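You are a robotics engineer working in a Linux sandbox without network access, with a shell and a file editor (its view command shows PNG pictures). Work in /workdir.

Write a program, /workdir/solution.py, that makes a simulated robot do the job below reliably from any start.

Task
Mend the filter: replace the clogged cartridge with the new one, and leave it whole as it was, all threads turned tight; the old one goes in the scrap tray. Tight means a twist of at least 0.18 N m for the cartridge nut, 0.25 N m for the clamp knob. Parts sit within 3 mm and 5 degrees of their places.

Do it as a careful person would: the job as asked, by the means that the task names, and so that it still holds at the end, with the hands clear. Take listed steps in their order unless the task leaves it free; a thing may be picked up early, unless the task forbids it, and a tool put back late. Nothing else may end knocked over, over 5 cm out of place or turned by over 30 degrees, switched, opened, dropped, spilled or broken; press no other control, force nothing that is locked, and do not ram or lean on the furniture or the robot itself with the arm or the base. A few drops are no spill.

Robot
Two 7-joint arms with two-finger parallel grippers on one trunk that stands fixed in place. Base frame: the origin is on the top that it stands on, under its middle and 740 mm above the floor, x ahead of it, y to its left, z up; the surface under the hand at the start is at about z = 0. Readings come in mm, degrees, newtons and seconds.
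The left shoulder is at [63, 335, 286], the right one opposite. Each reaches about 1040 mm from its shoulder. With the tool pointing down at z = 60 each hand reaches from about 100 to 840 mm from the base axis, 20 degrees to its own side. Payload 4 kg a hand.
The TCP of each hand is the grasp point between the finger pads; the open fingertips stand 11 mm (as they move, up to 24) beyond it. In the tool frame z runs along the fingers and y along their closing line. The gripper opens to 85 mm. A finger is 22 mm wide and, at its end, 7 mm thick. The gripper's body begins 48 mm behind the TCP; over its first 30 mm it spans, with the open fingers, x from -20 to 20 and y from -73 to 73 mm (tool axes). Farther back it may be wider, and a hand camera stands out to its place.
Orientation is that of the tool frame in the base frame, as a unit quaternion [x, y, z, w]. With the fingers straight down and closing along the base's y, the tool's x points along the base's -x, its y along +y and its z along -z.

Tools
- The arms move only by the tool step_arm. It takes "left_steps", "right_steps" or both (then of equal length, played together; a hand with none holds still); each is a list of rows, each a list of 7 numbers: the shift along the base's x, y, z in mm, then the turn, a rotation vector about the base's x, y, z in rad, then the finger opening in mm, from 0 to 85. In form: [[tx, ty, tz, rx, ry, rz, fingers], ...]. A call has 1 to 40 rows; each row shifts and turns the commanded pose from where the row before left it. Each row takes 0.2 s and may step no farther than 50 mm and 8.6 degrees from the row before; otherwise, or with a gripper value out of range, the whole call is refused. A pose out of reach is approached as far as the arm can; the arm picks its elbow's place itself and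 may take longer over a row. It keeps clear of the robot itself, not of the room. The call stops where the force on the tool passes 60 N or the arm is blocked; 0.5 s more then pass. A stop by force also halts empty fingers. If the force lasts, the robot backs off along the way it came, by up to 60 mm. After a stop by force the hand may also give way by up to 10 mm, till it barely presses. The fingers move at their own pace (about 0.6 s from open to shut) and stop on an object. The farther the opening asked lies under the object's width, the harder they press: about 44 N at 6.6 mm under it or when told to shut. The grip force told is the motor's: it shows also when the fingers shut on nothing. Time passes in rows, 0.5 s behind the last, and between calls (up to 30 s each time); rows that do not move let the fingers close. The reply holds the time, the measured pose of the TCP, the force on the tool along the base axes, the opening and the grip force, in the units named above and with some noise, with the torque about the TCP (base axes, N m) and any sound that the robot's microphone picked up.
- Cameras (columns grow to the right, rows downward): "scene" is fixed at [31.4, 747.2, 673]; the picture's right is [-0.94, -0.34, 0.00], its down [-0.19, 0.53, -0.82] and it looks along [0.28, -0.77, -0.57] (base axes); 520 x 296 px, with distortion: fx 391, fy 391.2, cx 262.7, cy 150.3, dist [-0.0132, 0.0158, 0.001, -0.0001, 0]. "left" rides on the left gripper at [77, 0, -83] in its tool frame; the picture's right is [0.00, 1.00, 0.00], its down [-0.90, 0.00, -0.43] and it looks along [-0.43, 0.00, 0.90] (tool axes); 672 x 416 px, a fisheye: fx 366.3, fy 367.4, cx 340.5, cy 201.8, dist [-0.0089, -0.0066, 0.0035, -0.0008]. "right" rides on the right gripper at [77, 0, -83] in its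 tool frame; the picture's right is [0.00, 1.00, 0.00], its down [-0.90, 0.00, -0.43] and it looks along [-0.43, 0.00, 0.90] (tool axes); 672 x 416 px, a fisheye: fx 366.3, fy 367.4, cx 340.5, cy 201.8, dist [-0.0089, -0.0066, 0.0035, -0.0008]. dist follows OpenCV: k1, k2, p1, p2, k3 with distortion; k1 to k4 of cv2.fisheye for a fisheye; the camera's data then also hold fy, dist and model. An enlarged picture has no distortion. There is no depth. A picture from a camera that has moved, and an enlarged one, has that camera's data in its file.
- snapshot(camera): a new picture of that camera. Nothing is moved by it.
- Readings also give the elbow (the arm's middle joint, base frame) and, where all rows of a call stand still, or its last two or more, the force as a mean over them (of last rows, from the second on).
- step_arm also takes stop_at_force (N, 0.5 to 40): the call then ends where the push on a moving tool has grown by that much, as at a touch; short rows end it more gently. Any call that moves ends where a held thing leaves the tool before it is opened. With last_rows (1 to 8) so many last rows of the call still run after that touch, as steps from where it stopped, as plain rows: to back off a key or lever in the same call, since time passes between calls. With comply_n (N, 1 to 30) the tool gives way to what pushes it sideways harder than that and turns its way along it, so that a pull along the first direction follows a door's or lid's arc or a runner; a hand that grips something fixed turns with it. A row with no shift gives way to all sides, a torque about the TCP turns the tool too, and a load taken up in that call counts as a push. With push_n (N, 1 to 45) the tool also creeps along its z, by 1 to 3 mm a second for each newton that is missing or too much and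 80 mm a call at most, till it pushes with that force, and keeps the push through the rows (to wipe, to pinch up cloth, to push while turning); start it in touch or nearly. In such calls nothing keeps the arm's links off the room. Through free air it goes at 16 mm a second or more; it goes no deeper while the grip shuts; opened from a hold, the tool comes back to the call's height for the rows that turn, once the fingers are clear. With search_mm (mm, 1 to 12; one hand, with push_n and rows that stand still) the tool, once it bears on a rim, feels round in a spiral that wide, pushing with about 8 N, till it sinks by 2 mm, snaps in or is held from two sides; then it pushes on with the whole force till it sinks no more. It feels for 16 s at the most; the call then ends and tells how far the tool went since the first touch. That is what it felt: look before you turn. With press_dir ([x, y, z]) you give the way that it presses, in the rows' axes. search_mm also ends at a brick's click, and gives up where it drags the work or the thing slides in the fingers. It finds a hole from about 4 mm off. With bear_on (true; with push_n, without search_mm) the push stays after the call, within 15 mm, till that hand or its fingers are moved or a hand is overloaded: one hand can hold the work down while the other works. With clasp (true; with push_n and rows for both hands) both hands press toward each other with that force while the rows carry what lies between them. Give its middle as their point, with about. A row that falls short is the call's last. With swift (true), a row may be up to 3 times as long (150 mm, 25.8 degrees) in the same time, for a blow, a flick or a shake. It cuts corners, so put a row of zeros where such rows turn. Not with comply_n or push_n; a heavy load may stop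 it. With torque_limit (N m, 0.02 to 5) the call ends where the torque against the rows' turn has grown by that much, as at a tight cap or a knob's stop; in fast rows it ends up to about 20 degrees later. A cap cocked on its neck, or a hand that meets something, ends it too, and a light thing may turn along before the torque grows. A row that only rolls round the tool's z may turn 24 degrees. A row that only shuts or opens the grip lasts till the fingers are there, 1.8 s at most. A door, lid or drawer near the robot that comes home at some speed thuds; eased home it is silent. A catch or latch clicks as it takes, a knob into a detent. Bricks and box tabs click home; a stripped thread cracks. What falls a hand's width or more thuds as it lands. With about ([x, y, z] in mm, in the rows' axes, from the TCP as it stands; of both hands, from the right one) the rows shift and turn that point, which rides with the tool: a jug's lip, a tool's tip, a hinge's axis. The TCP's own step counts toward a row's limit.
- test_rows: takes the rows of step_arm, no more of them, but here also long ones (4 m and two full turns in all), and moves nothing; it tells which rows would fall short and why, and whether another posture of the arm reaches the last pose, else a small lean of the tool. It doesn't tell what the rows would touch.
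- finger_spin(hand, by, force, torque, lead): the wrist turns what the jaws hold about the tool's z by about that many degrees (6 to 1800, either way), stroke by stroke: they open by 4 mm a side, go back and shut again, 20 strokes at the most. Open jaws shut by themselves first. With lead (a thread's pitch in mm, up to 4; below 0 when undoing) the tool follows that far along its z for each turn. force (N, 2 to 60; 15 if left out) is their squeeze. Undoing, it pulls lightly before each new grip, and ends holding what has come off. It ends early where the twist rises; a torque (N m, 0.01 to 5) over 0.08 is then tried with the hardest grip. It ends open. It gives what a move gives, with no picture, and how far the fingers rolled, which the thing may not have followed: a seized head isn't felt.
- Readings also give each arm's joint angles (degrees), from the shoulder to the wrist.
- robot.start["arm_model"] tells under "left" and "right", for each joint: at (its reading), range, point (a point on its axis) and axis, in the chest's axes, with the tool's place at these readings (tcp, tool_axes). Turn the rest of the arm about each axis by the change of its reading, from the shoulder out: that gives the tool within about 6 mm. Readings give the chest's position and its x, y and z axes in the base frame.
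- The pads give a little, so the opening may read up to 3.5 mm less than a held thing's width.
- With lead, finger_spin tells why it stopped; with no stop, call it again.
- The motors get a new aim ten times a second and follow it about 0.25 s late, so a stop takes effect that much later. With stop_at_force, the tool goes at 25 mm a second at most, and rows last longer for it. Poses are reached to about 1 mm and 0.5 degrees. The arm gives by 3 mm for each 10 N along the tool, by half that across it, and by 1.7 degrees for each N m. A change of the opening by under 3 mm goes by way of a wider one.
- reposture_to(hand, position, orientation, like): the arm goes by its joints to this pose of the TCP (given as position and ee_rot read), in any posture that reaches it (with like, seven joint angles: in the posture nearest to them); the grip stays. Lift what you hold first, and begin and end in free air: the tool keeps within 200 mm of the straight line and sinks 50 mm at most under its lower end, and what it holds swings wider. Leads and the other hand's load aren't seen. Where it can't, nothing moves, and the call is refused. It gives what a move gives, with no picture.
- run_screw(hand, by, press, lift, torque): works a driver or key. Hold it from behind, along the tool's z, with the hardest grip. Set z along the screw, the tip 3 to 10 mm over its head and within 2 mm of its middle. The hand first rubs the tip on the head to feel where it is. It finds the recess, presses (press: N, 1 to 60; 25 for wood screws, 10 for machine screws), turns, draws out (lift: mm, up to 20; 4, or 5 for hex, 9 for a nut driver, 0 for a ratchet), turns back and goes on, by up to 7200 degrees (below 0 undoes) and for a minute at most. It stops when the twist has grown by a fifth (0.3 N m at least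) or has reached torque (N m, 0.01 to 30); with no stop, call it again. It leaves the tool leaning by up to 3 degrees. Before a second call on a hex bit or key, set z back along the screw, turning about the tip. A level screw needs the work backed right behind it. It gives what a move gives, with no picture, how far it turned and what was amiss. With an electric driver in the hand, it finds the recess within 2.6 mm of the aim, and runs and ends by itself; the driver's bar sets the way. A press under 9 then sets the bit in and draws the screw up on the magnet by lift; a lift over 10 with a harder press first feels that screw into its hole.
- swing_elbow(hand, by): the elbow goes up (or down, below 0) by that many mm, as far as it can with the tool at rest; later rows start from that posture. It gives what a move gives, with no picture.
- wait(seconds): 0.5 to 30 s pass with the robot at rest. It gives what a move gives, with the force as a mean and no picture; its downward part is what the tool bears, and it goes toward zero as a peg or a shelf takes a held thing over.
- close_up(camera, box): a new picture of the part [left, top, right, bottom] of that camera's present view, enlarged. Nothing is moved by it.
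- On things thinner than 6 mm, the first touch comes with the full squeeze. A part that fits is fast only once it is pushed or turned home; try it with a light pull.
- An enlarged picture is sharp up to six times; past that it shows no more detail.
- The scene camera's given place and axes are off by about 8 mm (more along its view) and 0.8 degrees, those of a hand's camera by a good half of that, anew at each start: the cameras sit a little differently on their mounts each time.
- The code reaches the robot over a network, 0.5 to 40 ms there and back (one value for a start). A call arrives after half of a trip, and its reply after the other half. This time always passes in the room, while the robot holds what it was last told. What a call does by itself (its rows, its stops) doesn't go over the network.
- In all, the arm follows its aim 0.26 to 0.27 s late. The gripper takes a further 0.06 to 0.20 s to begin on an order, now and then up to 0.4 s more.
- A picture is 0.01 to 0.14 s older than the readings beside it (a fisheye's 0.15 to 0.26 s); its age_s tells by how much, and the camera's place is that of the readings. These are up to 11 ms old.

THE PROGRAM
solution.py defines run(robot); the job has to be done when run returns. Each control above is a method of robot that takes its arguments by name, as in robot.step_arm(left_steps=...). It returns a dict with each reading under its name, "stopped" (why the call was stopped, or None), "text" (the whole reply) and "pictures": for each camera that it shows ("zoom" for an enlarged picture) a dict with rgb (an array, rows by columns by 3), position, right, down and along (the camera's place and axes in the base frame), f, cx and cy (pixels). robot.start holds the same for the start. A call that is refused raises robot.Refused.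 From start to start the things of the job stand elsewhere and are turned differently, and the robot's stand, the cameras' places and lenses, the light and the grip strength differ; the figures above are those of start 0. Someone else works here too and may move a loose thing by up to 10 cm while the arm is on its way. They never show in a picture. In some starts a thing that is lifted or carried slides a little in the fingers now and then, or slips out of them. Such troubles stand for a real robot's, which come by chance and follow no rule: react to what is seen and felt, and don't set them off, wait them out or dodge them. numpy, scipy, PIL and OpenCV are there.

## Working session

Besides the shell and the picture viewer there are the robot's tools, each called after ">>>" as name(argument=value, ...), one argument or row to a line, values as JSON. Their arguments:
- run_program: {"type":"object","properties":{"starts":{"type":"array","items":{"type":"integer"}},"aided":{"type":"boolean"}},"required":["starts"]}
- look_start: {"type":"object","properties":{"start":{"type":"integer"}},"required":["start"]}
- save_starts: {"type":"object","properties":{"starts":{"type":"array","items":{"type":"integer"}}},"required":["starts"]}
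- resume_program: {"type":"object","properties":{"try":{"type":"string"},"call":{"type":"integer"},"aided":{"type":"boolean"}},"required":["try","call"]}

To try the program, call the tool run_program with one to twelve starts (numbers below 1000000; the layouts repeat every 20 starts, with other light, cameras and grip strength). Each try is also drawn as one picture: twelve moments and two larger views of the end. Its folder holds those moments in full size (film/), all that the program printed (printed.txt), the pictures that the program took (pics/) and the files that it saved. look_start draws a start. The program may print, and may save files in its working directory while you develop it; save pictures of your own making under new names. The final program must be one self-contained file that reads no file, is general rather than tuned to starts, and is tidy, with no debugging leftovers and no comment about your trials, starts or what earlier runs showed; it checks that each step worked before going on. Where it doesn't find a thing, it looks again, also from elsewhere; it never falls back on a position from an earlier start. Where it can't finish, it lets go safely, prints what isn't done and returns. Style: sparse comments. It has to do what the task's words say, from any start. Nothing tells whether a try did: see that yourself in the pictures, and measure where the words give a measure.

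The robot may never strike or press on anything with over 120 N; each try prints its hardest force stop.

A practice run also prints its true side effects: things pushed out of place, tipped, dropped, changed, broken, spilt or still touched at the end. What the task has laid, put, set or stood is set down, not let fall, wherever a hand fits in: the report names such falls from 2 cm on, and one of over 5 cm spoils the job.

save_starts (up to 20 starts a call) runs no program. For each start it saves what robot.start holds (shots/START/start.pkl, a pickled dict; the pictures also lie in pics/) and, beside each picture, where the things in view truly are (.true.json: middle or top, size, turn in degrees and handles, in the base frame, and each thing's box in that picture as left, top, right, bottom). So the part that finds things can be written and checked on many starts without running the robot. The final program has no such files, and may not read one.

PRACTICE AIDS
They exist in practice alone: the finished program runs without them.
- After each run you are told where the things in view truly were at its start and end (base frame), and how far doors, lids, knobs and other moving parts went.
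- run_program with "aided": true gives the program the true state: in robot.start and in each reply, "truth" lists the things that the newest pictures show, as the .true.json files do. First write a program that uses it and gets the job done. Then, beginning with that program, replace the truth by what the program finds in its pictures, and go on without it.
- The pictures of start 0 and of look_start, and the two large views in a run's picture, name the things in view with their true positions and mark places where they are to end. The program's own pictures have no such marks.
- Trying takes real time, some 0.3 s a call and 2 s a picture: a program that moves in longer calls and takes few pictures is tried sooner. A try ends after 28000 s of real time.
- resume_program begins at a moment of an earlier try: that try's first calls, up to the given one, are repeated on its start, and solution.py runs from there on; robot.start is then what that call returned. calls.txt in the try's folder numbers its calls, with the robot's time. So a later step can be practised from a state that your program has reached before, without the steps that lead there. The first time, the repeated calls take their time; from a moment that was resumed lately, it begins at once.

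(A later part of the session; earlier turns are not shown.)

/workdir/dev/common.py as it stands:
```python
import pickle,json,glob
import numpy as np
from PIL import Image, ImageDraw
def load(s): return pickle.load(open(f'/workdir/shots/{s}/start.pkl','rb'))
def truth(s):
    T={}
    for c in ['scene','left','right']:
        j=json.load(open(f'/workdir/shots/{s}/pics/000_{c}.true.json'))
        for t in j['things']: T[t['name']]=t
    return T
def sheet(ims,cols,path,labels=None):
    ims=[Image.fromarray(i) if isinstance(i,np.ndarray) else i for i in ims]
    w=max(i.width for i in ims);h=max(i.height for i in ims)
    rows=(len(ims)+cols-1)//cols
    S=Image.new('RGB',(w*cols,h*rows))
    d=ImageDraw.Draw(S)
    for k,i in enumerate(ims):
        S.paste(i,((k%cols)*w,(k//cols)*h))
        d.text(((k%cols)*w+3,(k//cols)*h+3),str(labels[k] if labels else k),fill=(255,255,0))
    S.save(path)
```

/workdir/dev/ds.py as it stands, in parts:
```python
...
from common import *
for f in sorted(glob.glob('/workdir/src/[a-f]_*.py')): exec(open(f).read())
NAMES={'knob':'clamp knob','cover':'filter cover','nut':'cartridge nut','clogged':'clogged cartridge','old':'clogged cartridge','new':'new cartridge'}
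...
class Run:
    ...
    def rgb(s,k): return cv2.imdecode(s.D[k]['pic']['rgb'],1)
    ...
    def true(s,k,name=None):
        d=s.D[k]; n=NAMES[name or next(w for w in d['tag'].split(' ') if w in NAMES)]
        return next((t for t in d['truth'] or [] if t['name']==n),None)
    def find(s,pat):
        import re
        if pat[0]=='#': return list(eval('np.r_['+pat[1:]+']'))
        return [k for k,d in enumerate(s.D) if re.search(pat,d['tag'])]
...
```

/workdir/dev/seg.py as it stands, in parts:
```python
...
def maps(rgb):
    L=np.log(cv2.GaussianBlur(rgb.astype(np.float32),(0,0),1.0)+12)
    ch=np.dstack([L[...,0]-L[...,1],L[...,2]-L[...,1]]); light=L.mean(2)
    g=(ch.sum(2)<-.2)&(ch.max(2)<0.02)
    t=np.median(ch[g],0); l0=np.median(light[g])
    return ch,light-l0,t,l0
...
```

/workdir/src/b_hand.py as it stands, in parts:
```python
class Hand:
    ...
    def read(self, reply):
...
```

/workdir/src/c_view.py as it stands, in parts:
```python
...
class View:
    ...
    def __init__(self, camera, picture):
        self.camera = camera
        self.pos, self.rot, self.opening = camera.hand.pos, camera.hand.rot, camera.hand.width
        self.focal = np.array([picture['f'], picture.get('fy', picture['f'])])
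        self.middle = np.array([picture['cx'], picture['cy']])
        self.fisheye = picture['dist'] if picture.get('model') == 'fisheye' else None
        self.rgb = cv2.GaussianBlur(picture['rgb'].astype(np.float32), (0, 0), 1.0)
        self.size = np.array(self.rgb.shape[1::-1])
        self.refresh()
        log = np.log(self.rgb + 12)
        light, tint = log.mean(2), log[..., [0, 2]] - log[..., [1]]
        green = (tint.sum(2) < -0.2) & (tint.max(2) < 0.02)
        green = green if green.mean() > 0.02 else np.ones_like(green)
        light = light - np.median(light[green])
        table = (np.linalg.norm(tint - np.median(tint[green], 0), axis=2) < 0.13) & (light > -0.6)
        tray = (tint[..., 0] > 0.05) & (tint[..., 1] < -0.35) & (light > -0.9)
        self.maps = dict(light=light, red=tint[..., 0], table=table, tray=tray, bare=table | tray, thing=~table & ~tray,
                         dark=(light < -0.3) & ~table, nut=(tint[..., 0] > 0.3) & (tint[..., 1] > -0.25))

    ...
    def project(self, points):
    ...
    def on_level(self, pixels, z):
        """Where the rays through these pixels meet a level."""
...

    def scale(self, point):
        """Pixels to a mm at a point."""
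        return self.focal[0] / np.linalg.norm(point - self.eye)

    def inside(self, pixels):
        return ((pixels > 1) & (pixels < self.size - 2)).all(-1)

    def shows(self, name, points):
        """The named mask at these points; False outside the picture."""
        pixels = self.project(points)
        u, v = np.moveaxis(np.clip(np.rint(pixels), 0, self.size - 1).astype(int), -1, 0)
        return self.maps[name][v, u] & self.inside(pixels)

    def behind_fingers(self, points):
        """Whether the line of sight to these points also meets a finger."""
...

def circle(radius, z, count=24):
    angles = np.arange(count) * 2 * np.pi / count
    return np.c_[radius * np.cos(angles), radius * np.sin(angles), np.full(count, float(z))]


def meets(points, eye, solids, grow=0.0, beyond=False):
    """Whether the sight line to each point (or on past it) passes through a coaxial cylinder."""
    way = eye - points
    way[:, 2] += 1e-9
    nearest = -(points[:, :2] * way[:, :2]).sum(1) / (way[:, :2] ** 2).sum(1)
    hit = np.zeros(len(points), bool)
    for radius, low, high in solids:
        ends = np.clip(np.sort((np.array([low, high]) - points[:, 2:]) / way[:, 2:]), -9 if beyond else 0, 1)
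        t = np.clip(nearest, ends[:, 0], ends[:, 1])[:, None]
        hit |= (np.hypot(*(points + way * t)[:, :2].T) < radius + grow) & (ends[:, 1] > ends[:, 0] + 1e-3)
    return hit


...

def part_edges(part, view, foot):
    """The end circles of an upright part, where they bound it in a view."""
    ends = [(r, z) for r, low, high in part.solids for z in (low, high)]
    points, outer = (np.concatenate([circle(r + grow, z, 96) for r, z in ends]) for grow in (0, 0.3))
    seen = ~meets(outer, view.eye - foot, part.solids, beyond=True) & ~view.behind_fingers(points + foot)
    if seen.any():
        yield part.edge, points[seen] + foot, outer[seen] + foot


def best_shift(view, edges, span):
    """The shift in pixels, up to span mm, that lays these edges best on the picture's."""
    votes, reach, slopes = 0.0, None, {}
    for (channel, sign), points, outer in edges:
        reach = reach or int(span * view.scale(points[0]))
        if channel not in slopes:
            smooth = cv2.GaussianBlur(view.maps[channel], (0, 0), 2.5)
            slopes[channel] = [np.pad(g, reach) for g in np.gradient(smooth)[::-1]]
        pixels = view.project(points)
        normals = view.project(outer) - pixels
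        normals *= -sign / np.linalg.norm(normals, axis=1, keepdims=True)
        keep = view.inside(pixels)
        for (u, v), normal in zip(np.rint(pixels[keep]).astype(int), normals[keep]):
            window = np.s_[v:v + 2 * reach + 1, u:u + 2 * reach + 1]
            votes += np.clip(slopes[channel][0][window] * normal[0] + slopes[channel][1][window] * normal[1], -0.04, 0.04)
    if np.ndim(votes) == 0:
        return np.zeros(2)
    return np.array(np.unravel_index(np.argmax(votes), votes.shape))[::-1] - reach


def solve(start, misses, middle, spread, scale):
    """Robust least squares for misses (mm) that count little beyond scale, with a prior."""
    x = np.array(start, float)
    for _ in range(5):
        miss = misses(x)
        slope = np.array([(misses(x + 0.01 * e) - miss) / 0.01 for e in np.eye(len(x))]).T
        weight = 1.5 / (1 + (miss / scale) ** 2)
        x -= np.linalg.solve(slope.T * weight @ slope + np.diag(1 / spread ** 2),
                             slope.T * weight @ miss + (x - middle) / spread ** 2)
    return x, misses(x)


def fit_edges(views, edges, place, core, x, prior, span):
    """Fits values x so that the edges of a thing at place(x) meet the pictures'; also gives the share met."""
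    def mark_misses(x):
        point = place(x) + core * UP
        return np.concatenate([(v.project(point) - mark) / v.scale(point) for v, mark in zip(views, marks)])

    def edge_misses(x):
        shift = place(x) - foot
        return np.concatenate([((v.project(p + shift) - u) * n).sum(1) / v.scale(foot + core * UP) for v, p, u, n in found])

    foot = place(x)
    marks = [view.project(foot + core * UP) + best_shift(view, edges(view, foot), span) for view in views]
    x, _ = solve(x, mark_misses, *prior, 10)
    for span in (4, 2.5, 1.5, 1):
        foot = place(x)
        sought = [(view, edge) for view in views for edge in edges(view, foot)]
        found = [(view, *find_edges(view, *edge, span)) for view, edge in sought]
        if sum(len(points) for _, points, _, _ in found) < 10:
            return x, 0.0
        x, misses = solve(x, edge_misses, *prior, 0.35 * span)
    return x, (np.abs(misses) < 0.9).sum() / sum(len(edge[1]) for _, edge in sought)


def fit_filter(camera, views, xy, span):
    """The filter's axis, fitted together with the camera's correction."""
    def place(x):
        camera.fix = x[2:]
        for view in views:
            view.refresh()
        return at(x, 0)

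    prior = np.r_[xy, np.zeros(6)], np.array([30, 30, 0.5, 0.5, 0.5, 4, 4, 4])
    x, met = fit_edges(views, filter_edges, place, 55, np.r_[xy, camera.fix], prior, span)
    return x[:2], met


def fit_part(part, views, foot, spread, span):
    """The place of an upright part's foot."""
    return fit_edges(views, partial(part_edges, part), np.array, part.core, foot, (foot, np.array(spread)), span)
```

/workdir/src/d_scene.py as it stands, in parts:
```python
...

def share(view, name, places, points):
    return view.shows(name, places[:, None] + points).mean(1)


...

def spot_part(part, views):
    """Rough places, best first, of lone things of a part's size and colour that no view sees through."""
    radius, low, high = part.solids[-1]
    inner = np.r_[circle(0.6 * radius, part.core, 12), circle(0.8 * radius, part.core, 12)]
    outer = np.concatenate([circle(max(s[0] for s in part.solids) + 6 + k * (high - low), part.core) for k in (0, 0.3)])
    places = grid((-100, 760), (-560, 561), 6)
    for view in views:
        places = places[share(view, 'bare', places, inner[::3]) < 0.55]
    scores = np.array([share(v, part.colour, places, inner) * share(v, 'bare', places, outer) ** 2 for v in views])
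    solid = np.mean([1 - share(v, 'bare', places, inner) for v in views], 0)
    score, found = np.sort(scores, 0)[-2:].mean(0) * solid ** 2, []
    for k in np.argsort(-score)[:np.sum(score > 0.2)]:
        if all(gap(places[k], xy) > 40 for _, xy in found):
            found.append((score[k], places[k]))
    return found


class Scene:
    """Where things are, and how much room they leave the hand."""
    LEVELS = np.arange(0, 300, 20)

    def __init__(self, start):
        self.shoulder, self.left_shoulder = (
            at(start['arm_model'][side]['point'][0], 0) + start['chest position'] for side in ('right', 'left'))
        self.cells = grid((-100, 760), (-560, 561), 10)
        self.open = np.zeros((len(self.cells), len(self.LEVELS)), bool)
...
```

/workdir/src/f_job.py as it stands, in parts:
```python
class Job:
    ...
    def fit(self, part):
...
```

>>> run_program(
  starts=[0,1,4,6,14,17],
  aided=true,
)

```text
start 0: the program ran to its end; ended at 483 s after 410 calls; force stops 0; side effects: vf old is still touched; vf bowl is still touched; picture: runs/015_start0/film.png
truly, at the start (base frame, mm): new cartridge middle [217.0, 23.0, 28.0], turned 171.0 degrees; filter cover middle [285.0, 200.0, 85.0], turned -90.0 degrees; cartridge nut middle [285.0, 200.0, 98.0], turned -90.0 degrees; clamp knob middle [285.0, 200.0, 147.0], turned -90.0 degrees; clogged cartridge middle [285.0, 200.0, 62.0], turned -90.0 degrees; scrap top [328.0, -177.0, 4.0], turned -64.0 degrees; scrap tray middle [328.0, -177.0, 20.0], turned -64.0 degrees; leaflet middle [583.0, 206.0, 133.0], turned -83.0 degrees
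truly, at the end (base frame, mm): new cartridge middle [217.0, 23.0, 28.0], turned 171.0 degrees; filter cover middle [124.0, 256.0, 43.0], turned 107.0 degrees; cartridge nut middle [374.0, 3.0, 9.0], turned -26.0 degrees; clamp knob middle [60.0, 214.0, 11.0], turned 96.0 degrees; clogged cartridge middle [135.0, 131.0, 67.0], turned -101.0 degrees; scrap top [328.0, -177.0, 4.0], turned -64.0 degrees; scrap tray middle [328.0, -177.0, 20.0], turned -64.0 degrees; leaflet middle [583.0, 206.0, 133.0], turned -83.0 degrees
clamp knob 166 75 tilt 180 z 11.0 off 81
cover 166 150 tilt 99 z 45.0 off 144
cartridge nut 60 150 tilt 0 z 9.0 off 3
cartridge nut 166 150 tilt 0 z 9.0 off 13
cartridge nut 166 75 tilt 0 z 9.0 off 17
cartridge nut 60 75 tilt 0 z 9.0 off 25
clogged cartridge 166 150 tilt 0 z 28.0 off 28
clogged cartridge 60 150 tilt 0 z 28.0 off 23
CRASH 482.2 Trouble('the arm has no way there')

start 1: the program ran to its end; ended at 629 s after 523 calls; force stops 0; side effects: vf old was dropped, not set down; picture: runs/015_start1/film.png
truly, at the start (base frame, mm): new cartridge middle [334.0, 97.0, 28.0], turned 59.0 degrees; filter cover middle [285.0, 200.0, 85.0], turned -90.0 degrees; cartridge nut middle [285.0, 200.0, 98.0], turned -90.0 degrees; clamp knob middle [285.0, 200.0, 147.0], turned -90.0 degrees; clogged cartridge middle [285.0, 200.0, 62.0], turned -90.0 degrees; scrap top [228.0, -160.0, 4.0], turned -66.0 degrees; leaflet middle [633.0, 74.0, 133.0], turned -82.0 degrees; scrap tray middle [228.0, -160.0, 20.0], turned -66.0 degrees
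truly, at the end (base frame, mm): new cartridge middle [334.0, 97.0, 28.0], turned 59.0 degrees; filter cover middle [492.0, -356.0, 51.0], turned 141.0 degrees; cartridge nut middle [115.0, 164.0, 9.0], turned 130.0 degrees; clamp knob middle [397.0, -23.0, 11.0], turned -59.0 degrees; clogged cartridge middle [428.0, -223.0, 28.0], turned -91.0 degrees; scrap top [228.0, -160.0, 4.0], turned -66.0 degrees
clamp knob 166 150 tilt 0 z 11.0 off 9
clamp knob 166 150 tilt 0 z 11.0 off 107
clamp knob 60 0 tilt 0 z 11.0 off 2
clamp knob 60 75 tilt 0 z 11.0 off 17
cover 166 150 tilt 141 z 51.0 off 197
cartridge nut 166 150 tilt 0 z 9.0 off 29
cartridge nut 60 150 tilt 0 z 9.0 off 30
cartridge nut 166 75 tilt 0 z 9.0 off 21
cartridge nut 166 75 tilt 180 z 9.0 off 28
clogged cartridge 166 150 tilt 0 z 28.0 off 23
clogged cartridge 60 75 tilt 0 z 28.0 off 15
clogged cartridge 166 75 tilt 0 z 28.0 off 12
clogged cartridge 166 0 tilt 0 z 28.0 off 4
t 628.6 cpu 16

start 4: the program ran to its end; ended at 611 s after 494 calls; force stops 0; side effects: none; picture: runs/015_start4/film.png
truly, at the start (base frame, mm): new cartridge middle [176.0, 29.0, 28.0], turned 160.0 degrees; filter cover middle [285.0, 100.0, 85.0], turned -90.0 degrees; cartridge nut middle [285.0, 100.0, 98.0], turned -90.0 degrees; clamp knob middle [285.0, 100.0, 147.0], turned -90.0 degrees; clogged cartridge middle [285.0, 100.0, 62.0], turned -90.0 degrees; scrap top [373.0, -162.0, 4.0], turned -70.0 degrees; scrap tray middle [373.0, -162.0, 20.0], turned -70.0 degrees; leaflet middle [650.0, 122.0, 133.0], turned -96.0 degrees
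truly, at the end (base frame, mm): new cartridge middle [176.0, 29.0, 28.0], turned 160.0 degrees; filter cover middle [200.0, -477.0, 40.0], turned -135.0 degrees; cartridge nut middle [450.0, -359.0, 9.0], turned -56.0 degrees; clamp knob middle [523.0, -345.0, 11.0], turned 94.0 degrees; clogged cartridge middle [93.0, 108.0, 28.0], turned -153.0 degrees; scrap top [362.0, -124.0, 4.0], turned -86.0 degrees
clamp knob 166 150 tilt 0 z 11.0 off 138
clamp knob 166 0 tilt 180 z 11.0 off 60
cover 166 75 tilt 0 z 51.0 off 6
cover 60 0 tilt 0 z 51.0 off 1
cover 166 150 tilt 90 z 40.0 off 240
cartridge nut 166 0 tilt 0 z 9.0 off 5
cartridge nut 60 75 tilt 0 z 9.0 off 18
cartridge nut 60 75 tilt 0 z 9.0 off 16
cartridge nut 166 150 tilt 0 z 9.0 off 37
clogged cartridge 166 0 tilt 0 z 28.0 off 1
clogged cartridge 60 0 tilt 0 z 28.0 off 13
clogged cartridge 60 150 tilt 0 z 28.0 off 24
clogged cartridge 60 150 tilt 0 z 28.0 off 18
t 610.7 cpu 14

start 6: the program ran to its end; ended at 561 s after 445 calls; force stops 0; side effects: none; picture: runs/015_start6/film.png
truly, at the start (base frame, mm): new cartridge middle [357.0, 65.0, 28.0], turned 178.0 degrees; filter cover middle [285.0, 200.0, 85.0], turned -90.0 degrees; cartridge nut middle [285.0, 200.0, 98.0], turned -90.0 degrees; clamp knob middle [285.0, 200.0, 147.0], turned -90.0 degrees; clogged cartridge middle [285.0, 200.0, 62.0], turned -90.0 degrees; scrap top [178.0, -110.0, 4.0], turned -107.0 degrees; leaflet middle [563.0, 243.0, 133.0], turned -100.0 degrees; scrap tray middle [178.0, -110.0, 20.0], turned -107.0 degrees
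truly, at the end (base frame, mm): new cartridge middle [357.0, 65.0, 28.0], turned 178.0 degrees; filter cover middle [123.0, 5.0, 39.0], turned 140.0 degrees; cartridge nut middle [466.0, -119.0, 9.0], turned -49.0 degrees; clamp knob middle [389.0, -29.0, 11.0], turned 174.0 degrees; clogged cartridge middle [152.0, 92.0, 27.0], turned 163.0 degrees; scrap top [175.0, -125.0, 4.0], turned -101.0 degrees; leaflet middle [563.0, 243.0, 133.0], turned -100.0 degrees
clamp knob 166 75 tilt 0 z 11.0 off 34
clamp knob 166 75 tilt 0 z 11.0 off 7
clamp knob 166 150 tilt 180 z 11.0 off 254
cover 166 150 tilt 0 z 51.0 off 13
cover 166 150 tilt 90 z 39.0 off 82
cartridge nut 166 0 tilt 0 z 9.0 off 0
cartridge nut 166 150 tilt 0 z 9.0 off 16
cartridge nut 60 150 tilt 0 z 9.0 off 13
cartridge nut 60 75 tilt 0 z 9.0 off 14
clogged cartridge 60 0 tilt 0 z 28.0 off 0
clogged cartridge 60 0 tilt 90 z 27.0 off 9
t 560.5 cpu 14

start 14: the program ran to its end; ended at 602 s after 497 calls; force stops 0; side effects: vf old was dropped, not set down; picture: runs/015_start14/film.png
truly, at the start (base frame, mm): new cartridge middle [93.0, 152.0, 28.0], turned 104.0 degrees; filter cover middle [285.0, 200.0, 85.0], turned -90.0 degrees; cartridge nut middle [285.0, 200.0, 98.0], turned -90.0 degrees; clamp knob middle [285.0, 200.0, 147.0], turned -90.0 degrees; clogged cartridge middle [285.0, 200.0, 62.0], turned -90.0 degrees; scrap top [213.0, -146.0, 4.0], turned -126.0 degrees; leaflet middle [585.0, 293.0, 133.0], turned -101.0 degrees; scrap tray middle [213.0, -146.0, 20.0], turned -126.0 degrees
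truly, at the end (base frame, mm): new cartridge middle [93.0, 152.0, 28.0], turned 104.0 degrees; filter cover middle [-24.0, -149.0, 40.0], turned -36.0 degrees; cartridge nut middle [268.0, 26.0, 9.0], turned -44.0 degrees; clamp knob middle [417.0, -8.0, 11.0], turned 96.0 degrees; clogged cartridge middle [457.0, -156.0, 28.0], turned -128.0 degrees; scrap top [213.0, -146.0, 4.0], turned -126.0 degrees
clamp knob 166 150 tilt 0 z 11.0 off 109
clamp knob 166 75 tilt 0 z 11.0 off 114
clamp knob 166 150 tilt 180 z 11.0 off 79
cover 166 0 tilt 0 z 51.0 off 2
cover 166 150 tilt 90 z 40.0 off 303
cartridge nut 60 150 tilt 0 z 9.0 off 30
cartridge nut 60 150 tilt 0 z 9.0 off 34
cartridge nut 166 150 tilt 0 z 9.0 off 24
cartridge nut 166 150 tilt 0 z 9.0 off 7
clogged cartridge 60 0 tilt 0 z 28.0 off 0
clogged cartridge 166 75 tilt 0 z 28.0 off 40
clogged cartridge 166 150 tilt 0 z 28.0 off 14
clogged cartridge 60 0 tilt 0 z 28.0 off 11
t 601.8 cpu 16

start 17: the program ran to its end; ended at 588 s after 480 calls; force stops 0; side effects: vf old was dropped, not set down; picture: runs/015_start17/film.png
truly, at the start (base frame, mm): new cartridge middle [380.0, 36.0, 28.0], turned 79.0 degrees; filter cover middle [285.0, 200.0, 85.0], turned -90.0 degrees; cartridge nut middle [285.0, 200.0, 98.0], turned -90.0 degrees; clamp knob middle [285.0, 200.0, 147.0], turned -90.0 degrees; clogged cartridge middle [285.0, 200.0, 62.0], turned -90.0 degrees; scrap top [206.0, -146.0, 4.0], turned -103.0 degrees; scrap tray middle [206.0, -146.0, 20.0], turned -103.0 degrees; leaflet middle [609.0, 208.0, 133.0], turned -91.0 degrees
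truly, at the end (base frame, mm): new cartridge middle [387.0, 35.0, 28.0], turned 78.0 degrees; filter cover middle [310.0, -12.0, 40.0], turned 162.0 degrees; cartridge nut middle [225.0, 43.0, 9.0], turned -77.0 degrees; clamp knob middle [342.0, -93.0, 11.0], turned -142.0 degrees; clogged cartridge middle [455.0, -176.0, 28.0], turned -94.0 degrees; scrap top [205.0, -154.0, 4.0], turned -102.0 degrees
clamp knob 166 75 tilt 0 z 11.0 off 10
clamp knob 166 0 tilt 0 z 11.0 off 1
clamp knob 166 75 tilt 180 z 11.0 off 58
cover 166 150 tilt 90 z 40.0 off 124
cartridge nut 166 150 tilt 0 z 9.0 off 17
cartridge nut 166 75 tilt 0 z 9.0 off 33
cartridge nut 60 75 tilt 0 z 9.0 off 11
cartridge nut 166 150 tilt 0 z 9.0 off 13
clogged cartridge 60 75 tilt 0 z 28.0 off 9
clogged cartridge 60 75 tilt 0 z 28.0 off 19
clogged cartridge 166 0 tilt 0 z 28.0 off 20
clogged cartridge 166 150 tilt 0 z 28.0 off 20
t 588.1 cpu 15
```

```bash
cd /workdir && python dev/ds.py 015_start0,015_start1,015_start4,015_start6,015_start14,015_start17 '^rest' 7 270 && grep -h "close_up.*rest" runs/015*/log.txt | cut -c1-100
```

```text
223 close_up 20 rest cover [([492.0, -356.0, 51.0], 141)]
227 close_up 21 rest cover [([492.0, -356.0, 51.0], 141)]
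396 close_up 32 rest cartridge nut [([115.0, 164.0, 9.0], 180)]
400 close_up 33 rest cartridge nut [([115.0, 164.0, 9.0], 180)]
166 close_up 16 rest clamp knob [([417.0, -8.0, 11.0], 180)]
172 close_up 17 rest clamp knob [([417.0, -8.0, 11.0], 180)]
221 close_up 22 rest cover [([-24.0, -149.0, 40.0], 90)]
229 close_up 23 rest cover [([-24.0, -149.0, 40.0], 90)]
161 close_up 16 rest clamp knob [([342.0, -93.0, 11.0], 180)]
165 close_up 17 rest clamp knob [([342.0, -93.0, 11.0], 180)]
193 close_up 19 rest cover [([306.0, 5.0, 40.0], 90)]
197 close_up 20 rest cover [([306.0, 5.0, 40.0], 90)]
150 close_up 13 rest clamp knob [([523.0, -345.0, 11.0], 180)]
154 close_up 14 rest clamp knob [([523.0, -345.0, 11.0], 180)]
230 close_up 22 rest cover [([200.0, -477.0, 40.0], 90)]
234 close_up 23 rest cover [([200.0, -477.0, 40.0], 90)]
165 close_up 16 rest clamp knob [([389.0, -29.0, 11.0], 180)]
171 close_up 17 rest clamp knob [([389.0, -29.0, 11.0], 180)]
219 close_up 22 rest cover [([138.0, 28.0, 39.0], 90)]
223 close_up 23 rest cover [([138.0, 28.0, 39.0], 90)]
425 close_up 38 rest clogged cartridge [([152.0, 92.0, 27.0], 90)]
429 close_up 39 rest clogged cartridge [([152.0, 92.0, 27.0], 90)]
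```

View /workdir/view/a.png

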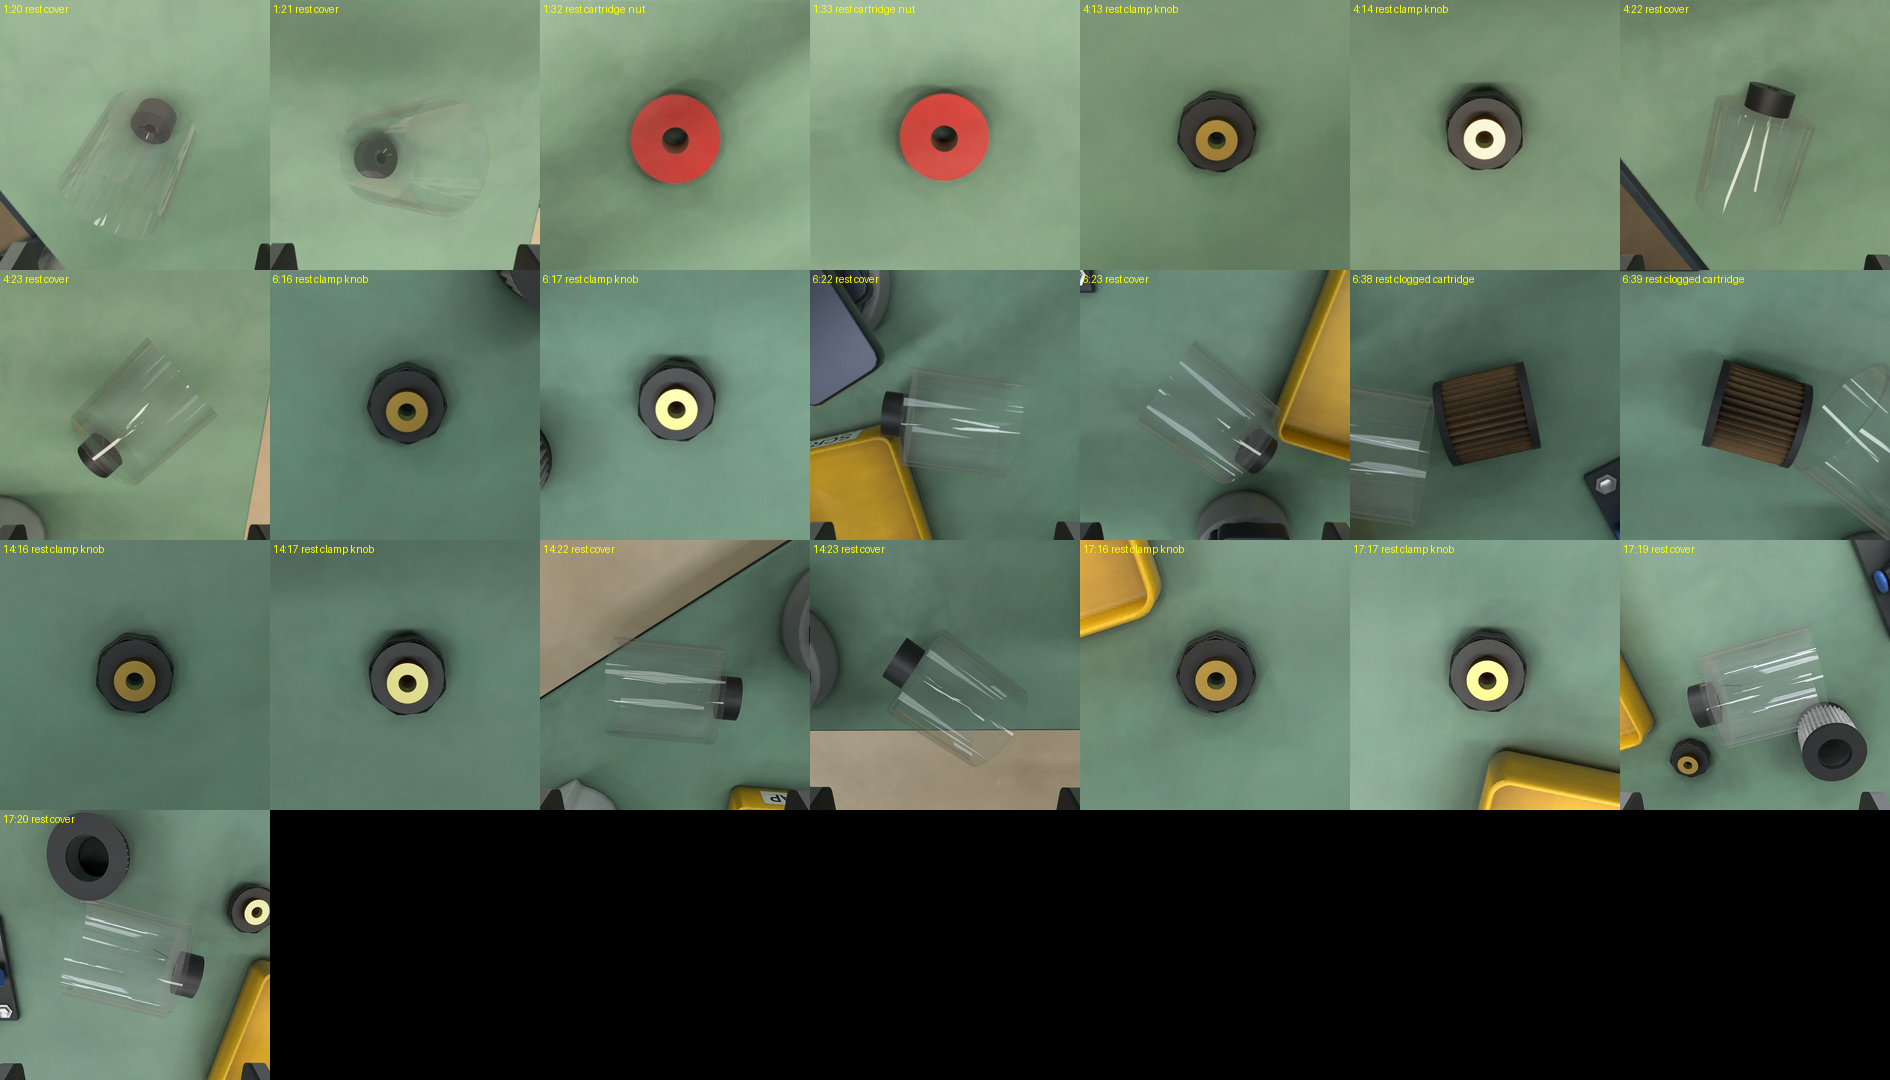

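```bash
cd /workdir && cp -r src src_v14 && cat > src/a_head.py <<'EOF'
"""Mends the filter with the right arm, guided by that hand's camera and by touch."""
import re
from contextlib import suppress
from dataclasses import dataclass, replace
from functools import partial
from itertools import product
from typing import NamedTuple

import cv2
import numpy as np
from scipy.ndimage import map_coordinates
from scipy.spatial.transform import Rotation as Rot

UP = np.array([0.0, 0.0, 1.0])
FINGERS_DOWN = Rot.from_quat([0, 1, 0, 0])
ROD_TOP = 143
FILTER_TOP = 158
TRAY_FLOOR = 4
WRIST = 310
HUB = (280, 0)
YAWS = np.arange(-315, 76, 15.0)
DETOURS = (HUB, (200, -70), (200, 60), (290, -130), (140, 110), (380, 0))
LOOKOUTS = ((230, -170), (330, -110), (320, 60), (220, 130))
MORE_LOOKOUTS = ((380, -250), (420, 0), (330, 200), (170, 50))

# The closed filter: its opaque cylinders, and its sharp circles as radius, height, channel and sign inside.
FILTER_SOLIDS = ((27, 34, 89), (21, 89, 92), (15, 92, 107), (18, 120, 143), (20, 143, 158))
FILTER_RINGS = ((48, 43, 'light', 1), (43, 43, 'light', -1), (35.5, 35, 'light', 1), (21.1, 92, 'red', 1))


class Trouble(Exception):
    """A step did not work."""


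@dataclass(frozen=True)
class Part:
    """A round part, in mm from the middle of its foot."""
    name: str
    solids: tuple                 # opaque cylinders (radius, from height, to height); the fingers hold the last
    leans: tuple                  # angles from upright at which it can rest
    width: float                  # between the fingers
    grip: float                   # height of the TCP when they hold it
    seat: float                   # height of its foot on the filter
    mouth: float                  # how far over the seat it first has to fit
    pitch: float = 0
    twist: float = 0              # N m to tighten it with
    glass: tuple = ()
    colour: str = 'dark'
    edge: tuple = ('light', -1)   # channel that shows its outline, and its sign inside

    @property
    def hull(self):
        return self.glass + self.solids

    @property
    def radius(self):
        return max(solid[0] for solid in self.hull)

    @property
    def height(self):
        return self.solids[-1][2]

    @property
    def core(self):
        """Height of the middle of the solid that the fingers hold."""
        return sum(self.solids[-1][1:]) / 2

    @property
    def opening(self):
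        return min(85, self.width + 28)

    @property
    def points(self):
        """The core, then points all over the hull."""
        return np.vstack([self.core * UP, *(disc(r, z) for r, *ends in self.hull for z in ends)])

    def level(self, height, lean):
        """How far a point of the axis is over the ground when the part leans."""
        sin, cos = np.sin(np.radians(abs(lean))), np.cos(np.radians(lean))
        return max(r * sin + (height - z) * cos for r, *ends in self.hull for z in ends)


KNOB = Part('clamp knob', ((9.5, 0, 10), (19, 10.5, 21.3)), (0, 48, 90, 180), 39.5, 25, 136, 7, pitch=1.25, twist=0.42)
COVER = Part('cover', ((18, 86, 102.5),), (0, 90, 141), 36, 110, 34, 23, glass=((40, 0, 85),))
NUT = Part('cartridge nut', ((21, 0, 3.5), (14.5, 3.5, 18)), (0, 113, 180), 29.5, 29.5, 89, 11, pitch=1.75, twist=0.3,
           colour='nut', edge=('red', 1))
OLD = Part('clogged cartridge', ((27, 0, 55.5),), (0, 90), 54, 65, 34, 7, colour='thing')
NEW = replace(OLD, name='new cartridge')


class Rest(NamedTuple):
    """How a part lies: its foot, and how far and which way its axis leans."""
    foot: np.ndarray
    lean: float = 0.0
    way: float = 0.0

    @property
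    def rot(self):
        return Rot.from_euler('ZY', [self.way, self.lean], degrees=True)

    def place(self, points):
        return self.foot + self.rot.apply(points)


def attitude(yaw, tilt=0.0):
    """Fingers down with the camera looking along yaw, then swung by tilt that way."""
    return Rot.from_euler('ZY', [yaw, -tilt], degrees=True) * FINGERS_DOWN


def heading(angle):
    return np.array([np.cos(np.radians(angle)), np.sin(np.radians(angle)), 0.0])


def wrap(angle):
    return (angle + 180) % 360 - 180


def at(xy, z):
    return np.array([xy[0], xy[1], z], float)


def gap(a, b):
    return float(np.hypot(a[0] - b[0], a[1] - b[1]))


def circle(radius, z, count=24):
    angles = np.arange(count) * 2 * np.pi / count
    return np.c_[radius * np.cos(angles), radius * np.sin(angles), np.full(count, float(z))]


def disc(radius, z):
    return np.r_[circle(radius, z, 12), circle(radius / 2, z, 6)]


def grid(x_range, y_range, step):
    x, y = np.meshgrid(np.arange(*x_range, step), np.arange(*y_range, step), indexing='ij')
    return np.c_[x.ravel(), y.ravel(), np.zeros(x.size)]


def between(path, step, turn):
    """Cuts a path of (position, yaw, tilt) into small steps; yields each as x, y, z, yaw, tilt."""
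    corners = [np.r_[corner] for corner in path]
    for start, end in zip(corners, corners[1:]):
        way = end - start
        count = int(np.ceil(max(np.linalg.norm(way[:3]) / step, np.hypot(*way[3:]) / turn) - 1e-6))
        yield from np.linspace(start, end, count + 1)[1:]


def finger_reach(opening):
    """How far the fingertips stand beyond the TCP."""
    return np.interp(opening, [0, 30, 38, 54, 70, 85], [24, 23.5, 22.6, 20, 16.5, 11])
EOF
python - <<'EOF'
p='src/c_view.py'; s=open(p).read()
a=s.index('def circle('); b=s.index('def meets(')
s=s[:a]+s[b:]
a=s.index('def part_edges('); b=s.index('def best_shift(')
s=s[:a]+'''def part_edges(part, rot, kind, view, foot):
    """A part's outline in a view: its end circles where they bound it, and its sides if it leans."""
    eye = rot.inv().apply(view.eye - foot)

    def outline(grow):
        lines = [circle(r + grow, z, 96) for r, *ends in part.solids for z in ends]
        for (r, low, high), side in product(part.solids, (-1, 1) if abs(rot.apply(UP)[2]) < 0.9 else ()):
            touch = np.arctan2(eye[1], eye[0]) + side * np.arccos(min(r / np.hypot(*eye[:2]), 1))
            lines.append((r + grow) * heading(np.degrees(touch)) + np.arange(low + 1, high, 1.5)[:, None] * UP)
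        return np.concatenate(lines)

    points, outer = foot + rot.apply(outline(0)), foot + rot.apply(outline(0.3))
    seen = ~meets(outline(0.3), eye, part.solids, beyond=True) & ~view.behind_fingers(points)
    if seen.any():
        yield kind, points[seen], outer[seen]


'''+s[b:]
a=s.index('def best_shift('); b=s.index('def solve(')
s=s[:a]+'''def best_shift(view, edges, span):
    """The shift in pixels, up to span mm, that lays these edges best on the picture's."""
    votes, reach = 0.0, None
    for (channel, sign), points, outer in edges:
        reach = reach or int(span * view.scale(points[0]))
        slopes = [np.pad(slope, reach) for slope in view.slopes(channel)]
        pixels = view.project(points)
        normals = view.project(outer) - pixels
        normals *= -sign / np.linalg.norm(normals, axis=1, keepdims=True)
        keep = view.inside(pixels)
        for (u, v), normal in zip(np.rint(pixels[keep]).astype(int), normals[keep]):
            window = np.s_[v:v + 2 * reach + 1:2, u:u + 2 * reach + 1:2]
            votes += np.clip(slopes[0][window] * normal[0] + slopes[1][window] * normal[1], -0.04, 0.04)
    if np.ndim(votes) == 0:
        return np.zeros(2)
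    return 2 * np.array(np.unravel_index(np.argmax(votes), votes.shape))[::-1] - reach


'''+s[b:]
s=s.replace('''    def scale(self, point):''','''    def slopes(self, channel):
        if (channel, 'slopes') not in self.maps:
            self.maps[channel, 'slopes'] = np.gradient(cv2.GaussianBlur(self.maps[channel], (0, 0), 2.5))[::-1]
        return self.maps[channel, 'slopes']

    def scale(self, point):''')
s=s.replace("point = place(x) + core * UP","point = place(x) + core").replace("v.scale(foot + core * UP)","v.scale(foot + core)").replace("view.project(foot + core * UP)","view.project(foot + core)")
s=s.replace("fit_edges(views, filter_edges, place, 55,","fit_edges(views, filter_edges, place, 55 * UP,")
s=s.replace("self.maps = dict(light=light, red=tint[..., 0], table=table,","self.maps = dict(light=light, red=tint[..., 0], green=-tint.sum(2), table=table,")
a=s.index('def fit_part(')
s=s[:a]+'''def fit_part(part, views, rest, span, spread=(20, 20, 0.01)):
    """Shifts a part until its outline meets the pictures'; also gives the share met."""
    edges = partial(part_edges, part, rest.rot, KIND(part, rest))
    prior = rest.foot, np.array(spread)
    foot, met = fit_edges(views, edges, np.array, rest.rot.apply(part.core * UP), rest.foot, prior, span)
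    return rest._replace(foot=foot), met


def KIND(part, rest):
    return part.edge


def fit_rest(part, views, ground):
    """How a part lies with its core over a point of the ground; also gives the share of its outline met."""
    def attempt(over, lean, way, span):
        offset = Rest(ground, lean, way).rot.apply(part.core * UP)
        foot = at(over, ground[2] + part.level(part.core, lean)) - offset
        return fit_part(part, views, Rest(foot, lean, way), span)

    best = attempt(ground, 0, 0, 22)
    if best[1] > 0.75:
        return best
    fits = [attempt(ground, lean, way, 22) for lean in part.leans for way in range(0, 360, 12 if lean % 180 else 360)]
    rest, met = max(fits, key=lambda fit: fit[1])
    if rest.lean % 180:
        core = rest.place(part.core * UP)
        rest, met = max((attempt(core, rest.lean, rest.way + turn, 3) for turn in range(-8, 9, 2)), key=lambda fit: fit[1])
        if part.glass and rest.lean == 90:
            other = attempt(core, 90, rest.way + 180, 3)[0]
            rest = max(rest, other, key=lambda r: sum(haze(view, r.place(GLASS_POINTS)) for view in views))
    return rest, met


GLASS_POINTS = np.concatenate([disc(36, z) for z in range(5, 75, 5)])


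def haze(view, points):
    """How much the table's green is dulled at these points, as by glass."""
    dull = np.median(view.maps['green'][view.maps['table']]) - view.shows('green', points)
    return np.where(view.shows('tray', points) | ~view.inside(view.project(points)), 0.01, np.clip(dull, 0, 0.06)).mean()
'''
s=s.replace('''        """The named mask at these points; False outside the picture."""''','''        """The named map at these points; nought outside the picture."""''').replace("return self.maps[name][v, u] & self.inside(pixels)","return self.maps[name][v, u] * self.inside(pixels)")
open(p,'w').write(s)

p='src/d_scene.py'; s=open(p).read()
s=s[s.index('def share(')-2:]
a=s.index('def spot_part'); b=s.index('class Scene')
s=s[:a]+'''def spot_part(part, views, leans):
    """Rough places, best first, of lone things of a part's size and colour that no view sees through."""
    radius, low, high = part.solids[-1]
    clear = max(solid[0] for solid in part.solids) + 6
    ranked = []
    for lean in leans:
        z, size = part.level(part.core, lean), min(radius, (high - low) / 2) if lean % 180 else radius
        inner = np.r_[circle(0.6 * size, z, 12), circle(0.8 * size, z, 12)]
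        outer = np.r_[circle(clear, z), circle(clear + 0.3 * (high - low), z)]
        places = grid((-100, 760), (-560, 561), 6)
        for view in views:
            places = places[share(view, 'bare', places, inner[::5]) < 0.55]
        places = places[sum(share(view, part.colour, places, inner[::5]) for view in views) > 0.7]
        scores = [share(v, part.colour, places, inner) * share(v, 'bare', places, outer) ** 2 for v in views]
        solid = np.mean([1 - share(v, 'bare', places, inner) for v in views], 0)
        score = np.sort(scores, 0)[-2:].mean(0) * solid ** 2
        ranked += zip(score[score > 0.2], places[score > 0.2])
    found = []
    for score, place in sorted(ranked, key=lambda r: -r[0]):
        if all(gap(place, other) > 35 for _, other in found):
            found.append((score, place))
    return found


'''+s[b:]
open(p,'w').write('\n'+s.lstrip('\n').join(['\n','']))
EOF
cat > dev/t_rest.py <<'EOF'
from ds import *
import ds
P={'cover':COVER,'nut':NUT,'knob':KNOB,'clogged':OLD}
rng=np.random.default_rng(0); ims=[]
if len(sys.argv)>1: ds.KIND=lambda part,rest: ('green',-1) if rest.lean else part.edge
for n in sorted(glob.glob('/workdir/runs/015*')):
    R=Run(n.split('/')[-1]); ks=R.find('^rest')
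    for k in ks[::2]:
        key=next(w for w in R.D[k]['tag'].split(' ') if w in P); part=P[key]; t=R.true(k); V=[R.view(k),R.view(k+1)]
        if key=='cover':
            m=cv2.erode(V[0].maps['dark'].astype(np.uint8),np.ones((15,15))); c,_,st,mid=cv2.connectedComponentsWithStats(m)
            pts=[V[0].on_level(p,part.level(part.core,t['tilt'])) for p in mid[1:]]; g=min(pts,key=lambda p:abs(gap(p,t['centre'])-43*np.sin(np.radians(t['tilt']))))
        else: g=np.array(t['centre'])
        t0=time.time(); g=at(g,0)+[*rng.uniform(-8,8,2),0]; rest,met=fit_rest(part,V,g)
        up=fit_part(part,V,Rest(g),22)[1]
        hz=[round(sum(haze(v,r.place(GLASS_POINTS)) for v in V),3) for r in (rest,Rest(rest.place(2*part.core*UP),90,rest.way+180))] if key=='cover' else ''
        print(R.name[9:],key,t['tilt'],'->',rest.lean,rest.way,round(met,2),'up',round(up,2),np.round(rest.place(part.height/2*UP)-t['centre'],1),hz,round(time.time()-t0,1))
        im=R.rgb(k+1).copy()
        for p in V[1].project(rest.place(part.points)): cv2.circle(im,tuple(np.round(p).astype(int)),3,(255,0,255),-1)
        ims.append(cv2.resize(im,(270,270),interpolation=cv2.INTER_AREA))
sheet(ims,6,'/workdir/view/a.png')
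EOF
sed -i "s/\[a-f\]_\*.py/[a-d]_*.py/" dev/ds.py; cd dev && python t_rest.py g | sed 's/np.float[0-9]*//g'; echo; python t_rest.py | sed 's/np.float[0-9]*//g'
```

```text
1 cover 141 -> 0 0 0.13 up 0.13 [-19.4  28.4   0.3] [(0.071), (0.028)] 3.0
1 nut 180 -> 180 0 1.0 up 0.22 [-0.2  0.3  0. ]  3.5
14 knob 180 -> 180 0 0.72 up 0.58 [-0.5 -0.5 -0.3]  7.1
14 cover 90 -> 90 412 0.29 up 0.14 [-1.2 -0.2  0. ] [(0.116), (0.015)] 5.1
17 knob 180 -> 0 0 0.67 up 0.67 [-1.1  0.3 -0.4]  6.8
17 cover 90 -> 90 258 0.41 up 0.18 [-1.3  0.2  0. ] [(0.119), (0.014)] 5.0
4 knob 180 -> 180 0 0.66 up 0.55 [ 0.   0.5 -0.3]  6.8
4 cover 90 -> 90 136 0.28 up 0.08 [ 0.8 -0.4 -0. ] [(0.101), (0.017)] 4.5
6 knob 180 -> 180 0 0.62 up 0.55 [ 0.4 -0.1 -0.3]  7.0
6 cover 90 -> 90 228 0.29 up 0.15 [ 3.7 -1.8  1. ] [(0.113), (0.034)] 5.0
6 clogged 90 -> 90 254 0.34 up 0.22 [ 0.3  1.1 -0. ]  3.4

1 cover 141 -> 141 116 0.88 up 0.13 [ 1.3 -0.1  0.4] [(0.085), (0.062)] 4.8
1 nut 180 -> 180 0 1.0 up 0.22 [-0.2  0.3  0. ]  3.6
14 knob 180 -> 180 0 0.66 up 0.58 [-0.5 -0.6 -0.3]  6.8
14 cover 90 -> 90 52 0.62 up 0.14 [-1.5  0.3  0. ] [(0.116), (0.015)] 5.2
17 knob 180 -> 180 0 0.7 up 0.67 [ 0.8 -0.5 -0.3]  6.8
17 cover 90 -> 90 254 0.78 up 0.18 [ 0.9 -0.4  0. ] [(0.119), (0.013)] 4.1
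4 knob 180 -> 180 0 0.72 up 0.55 [ 0.7  0.2 -0.3]  6.9
4 cover 90 -> 90 136 0.91 up 0.08 [0.6 0.1 0. ] [(0.101), (0.018)] 5.0
6 knob 180 -> 180 0 0.74 up 0.55 [ 1.  -0.3 -0.3]  7.1
6 cover 90 -> 90 232 0.64 up 0.15 [0.5 0.3 1. ] [(0.115), (0.031)] 4.8
6 clogged 90 -> 90 74 0.68 up 0.22 [0.2 0.5 0. ]  3.7
```

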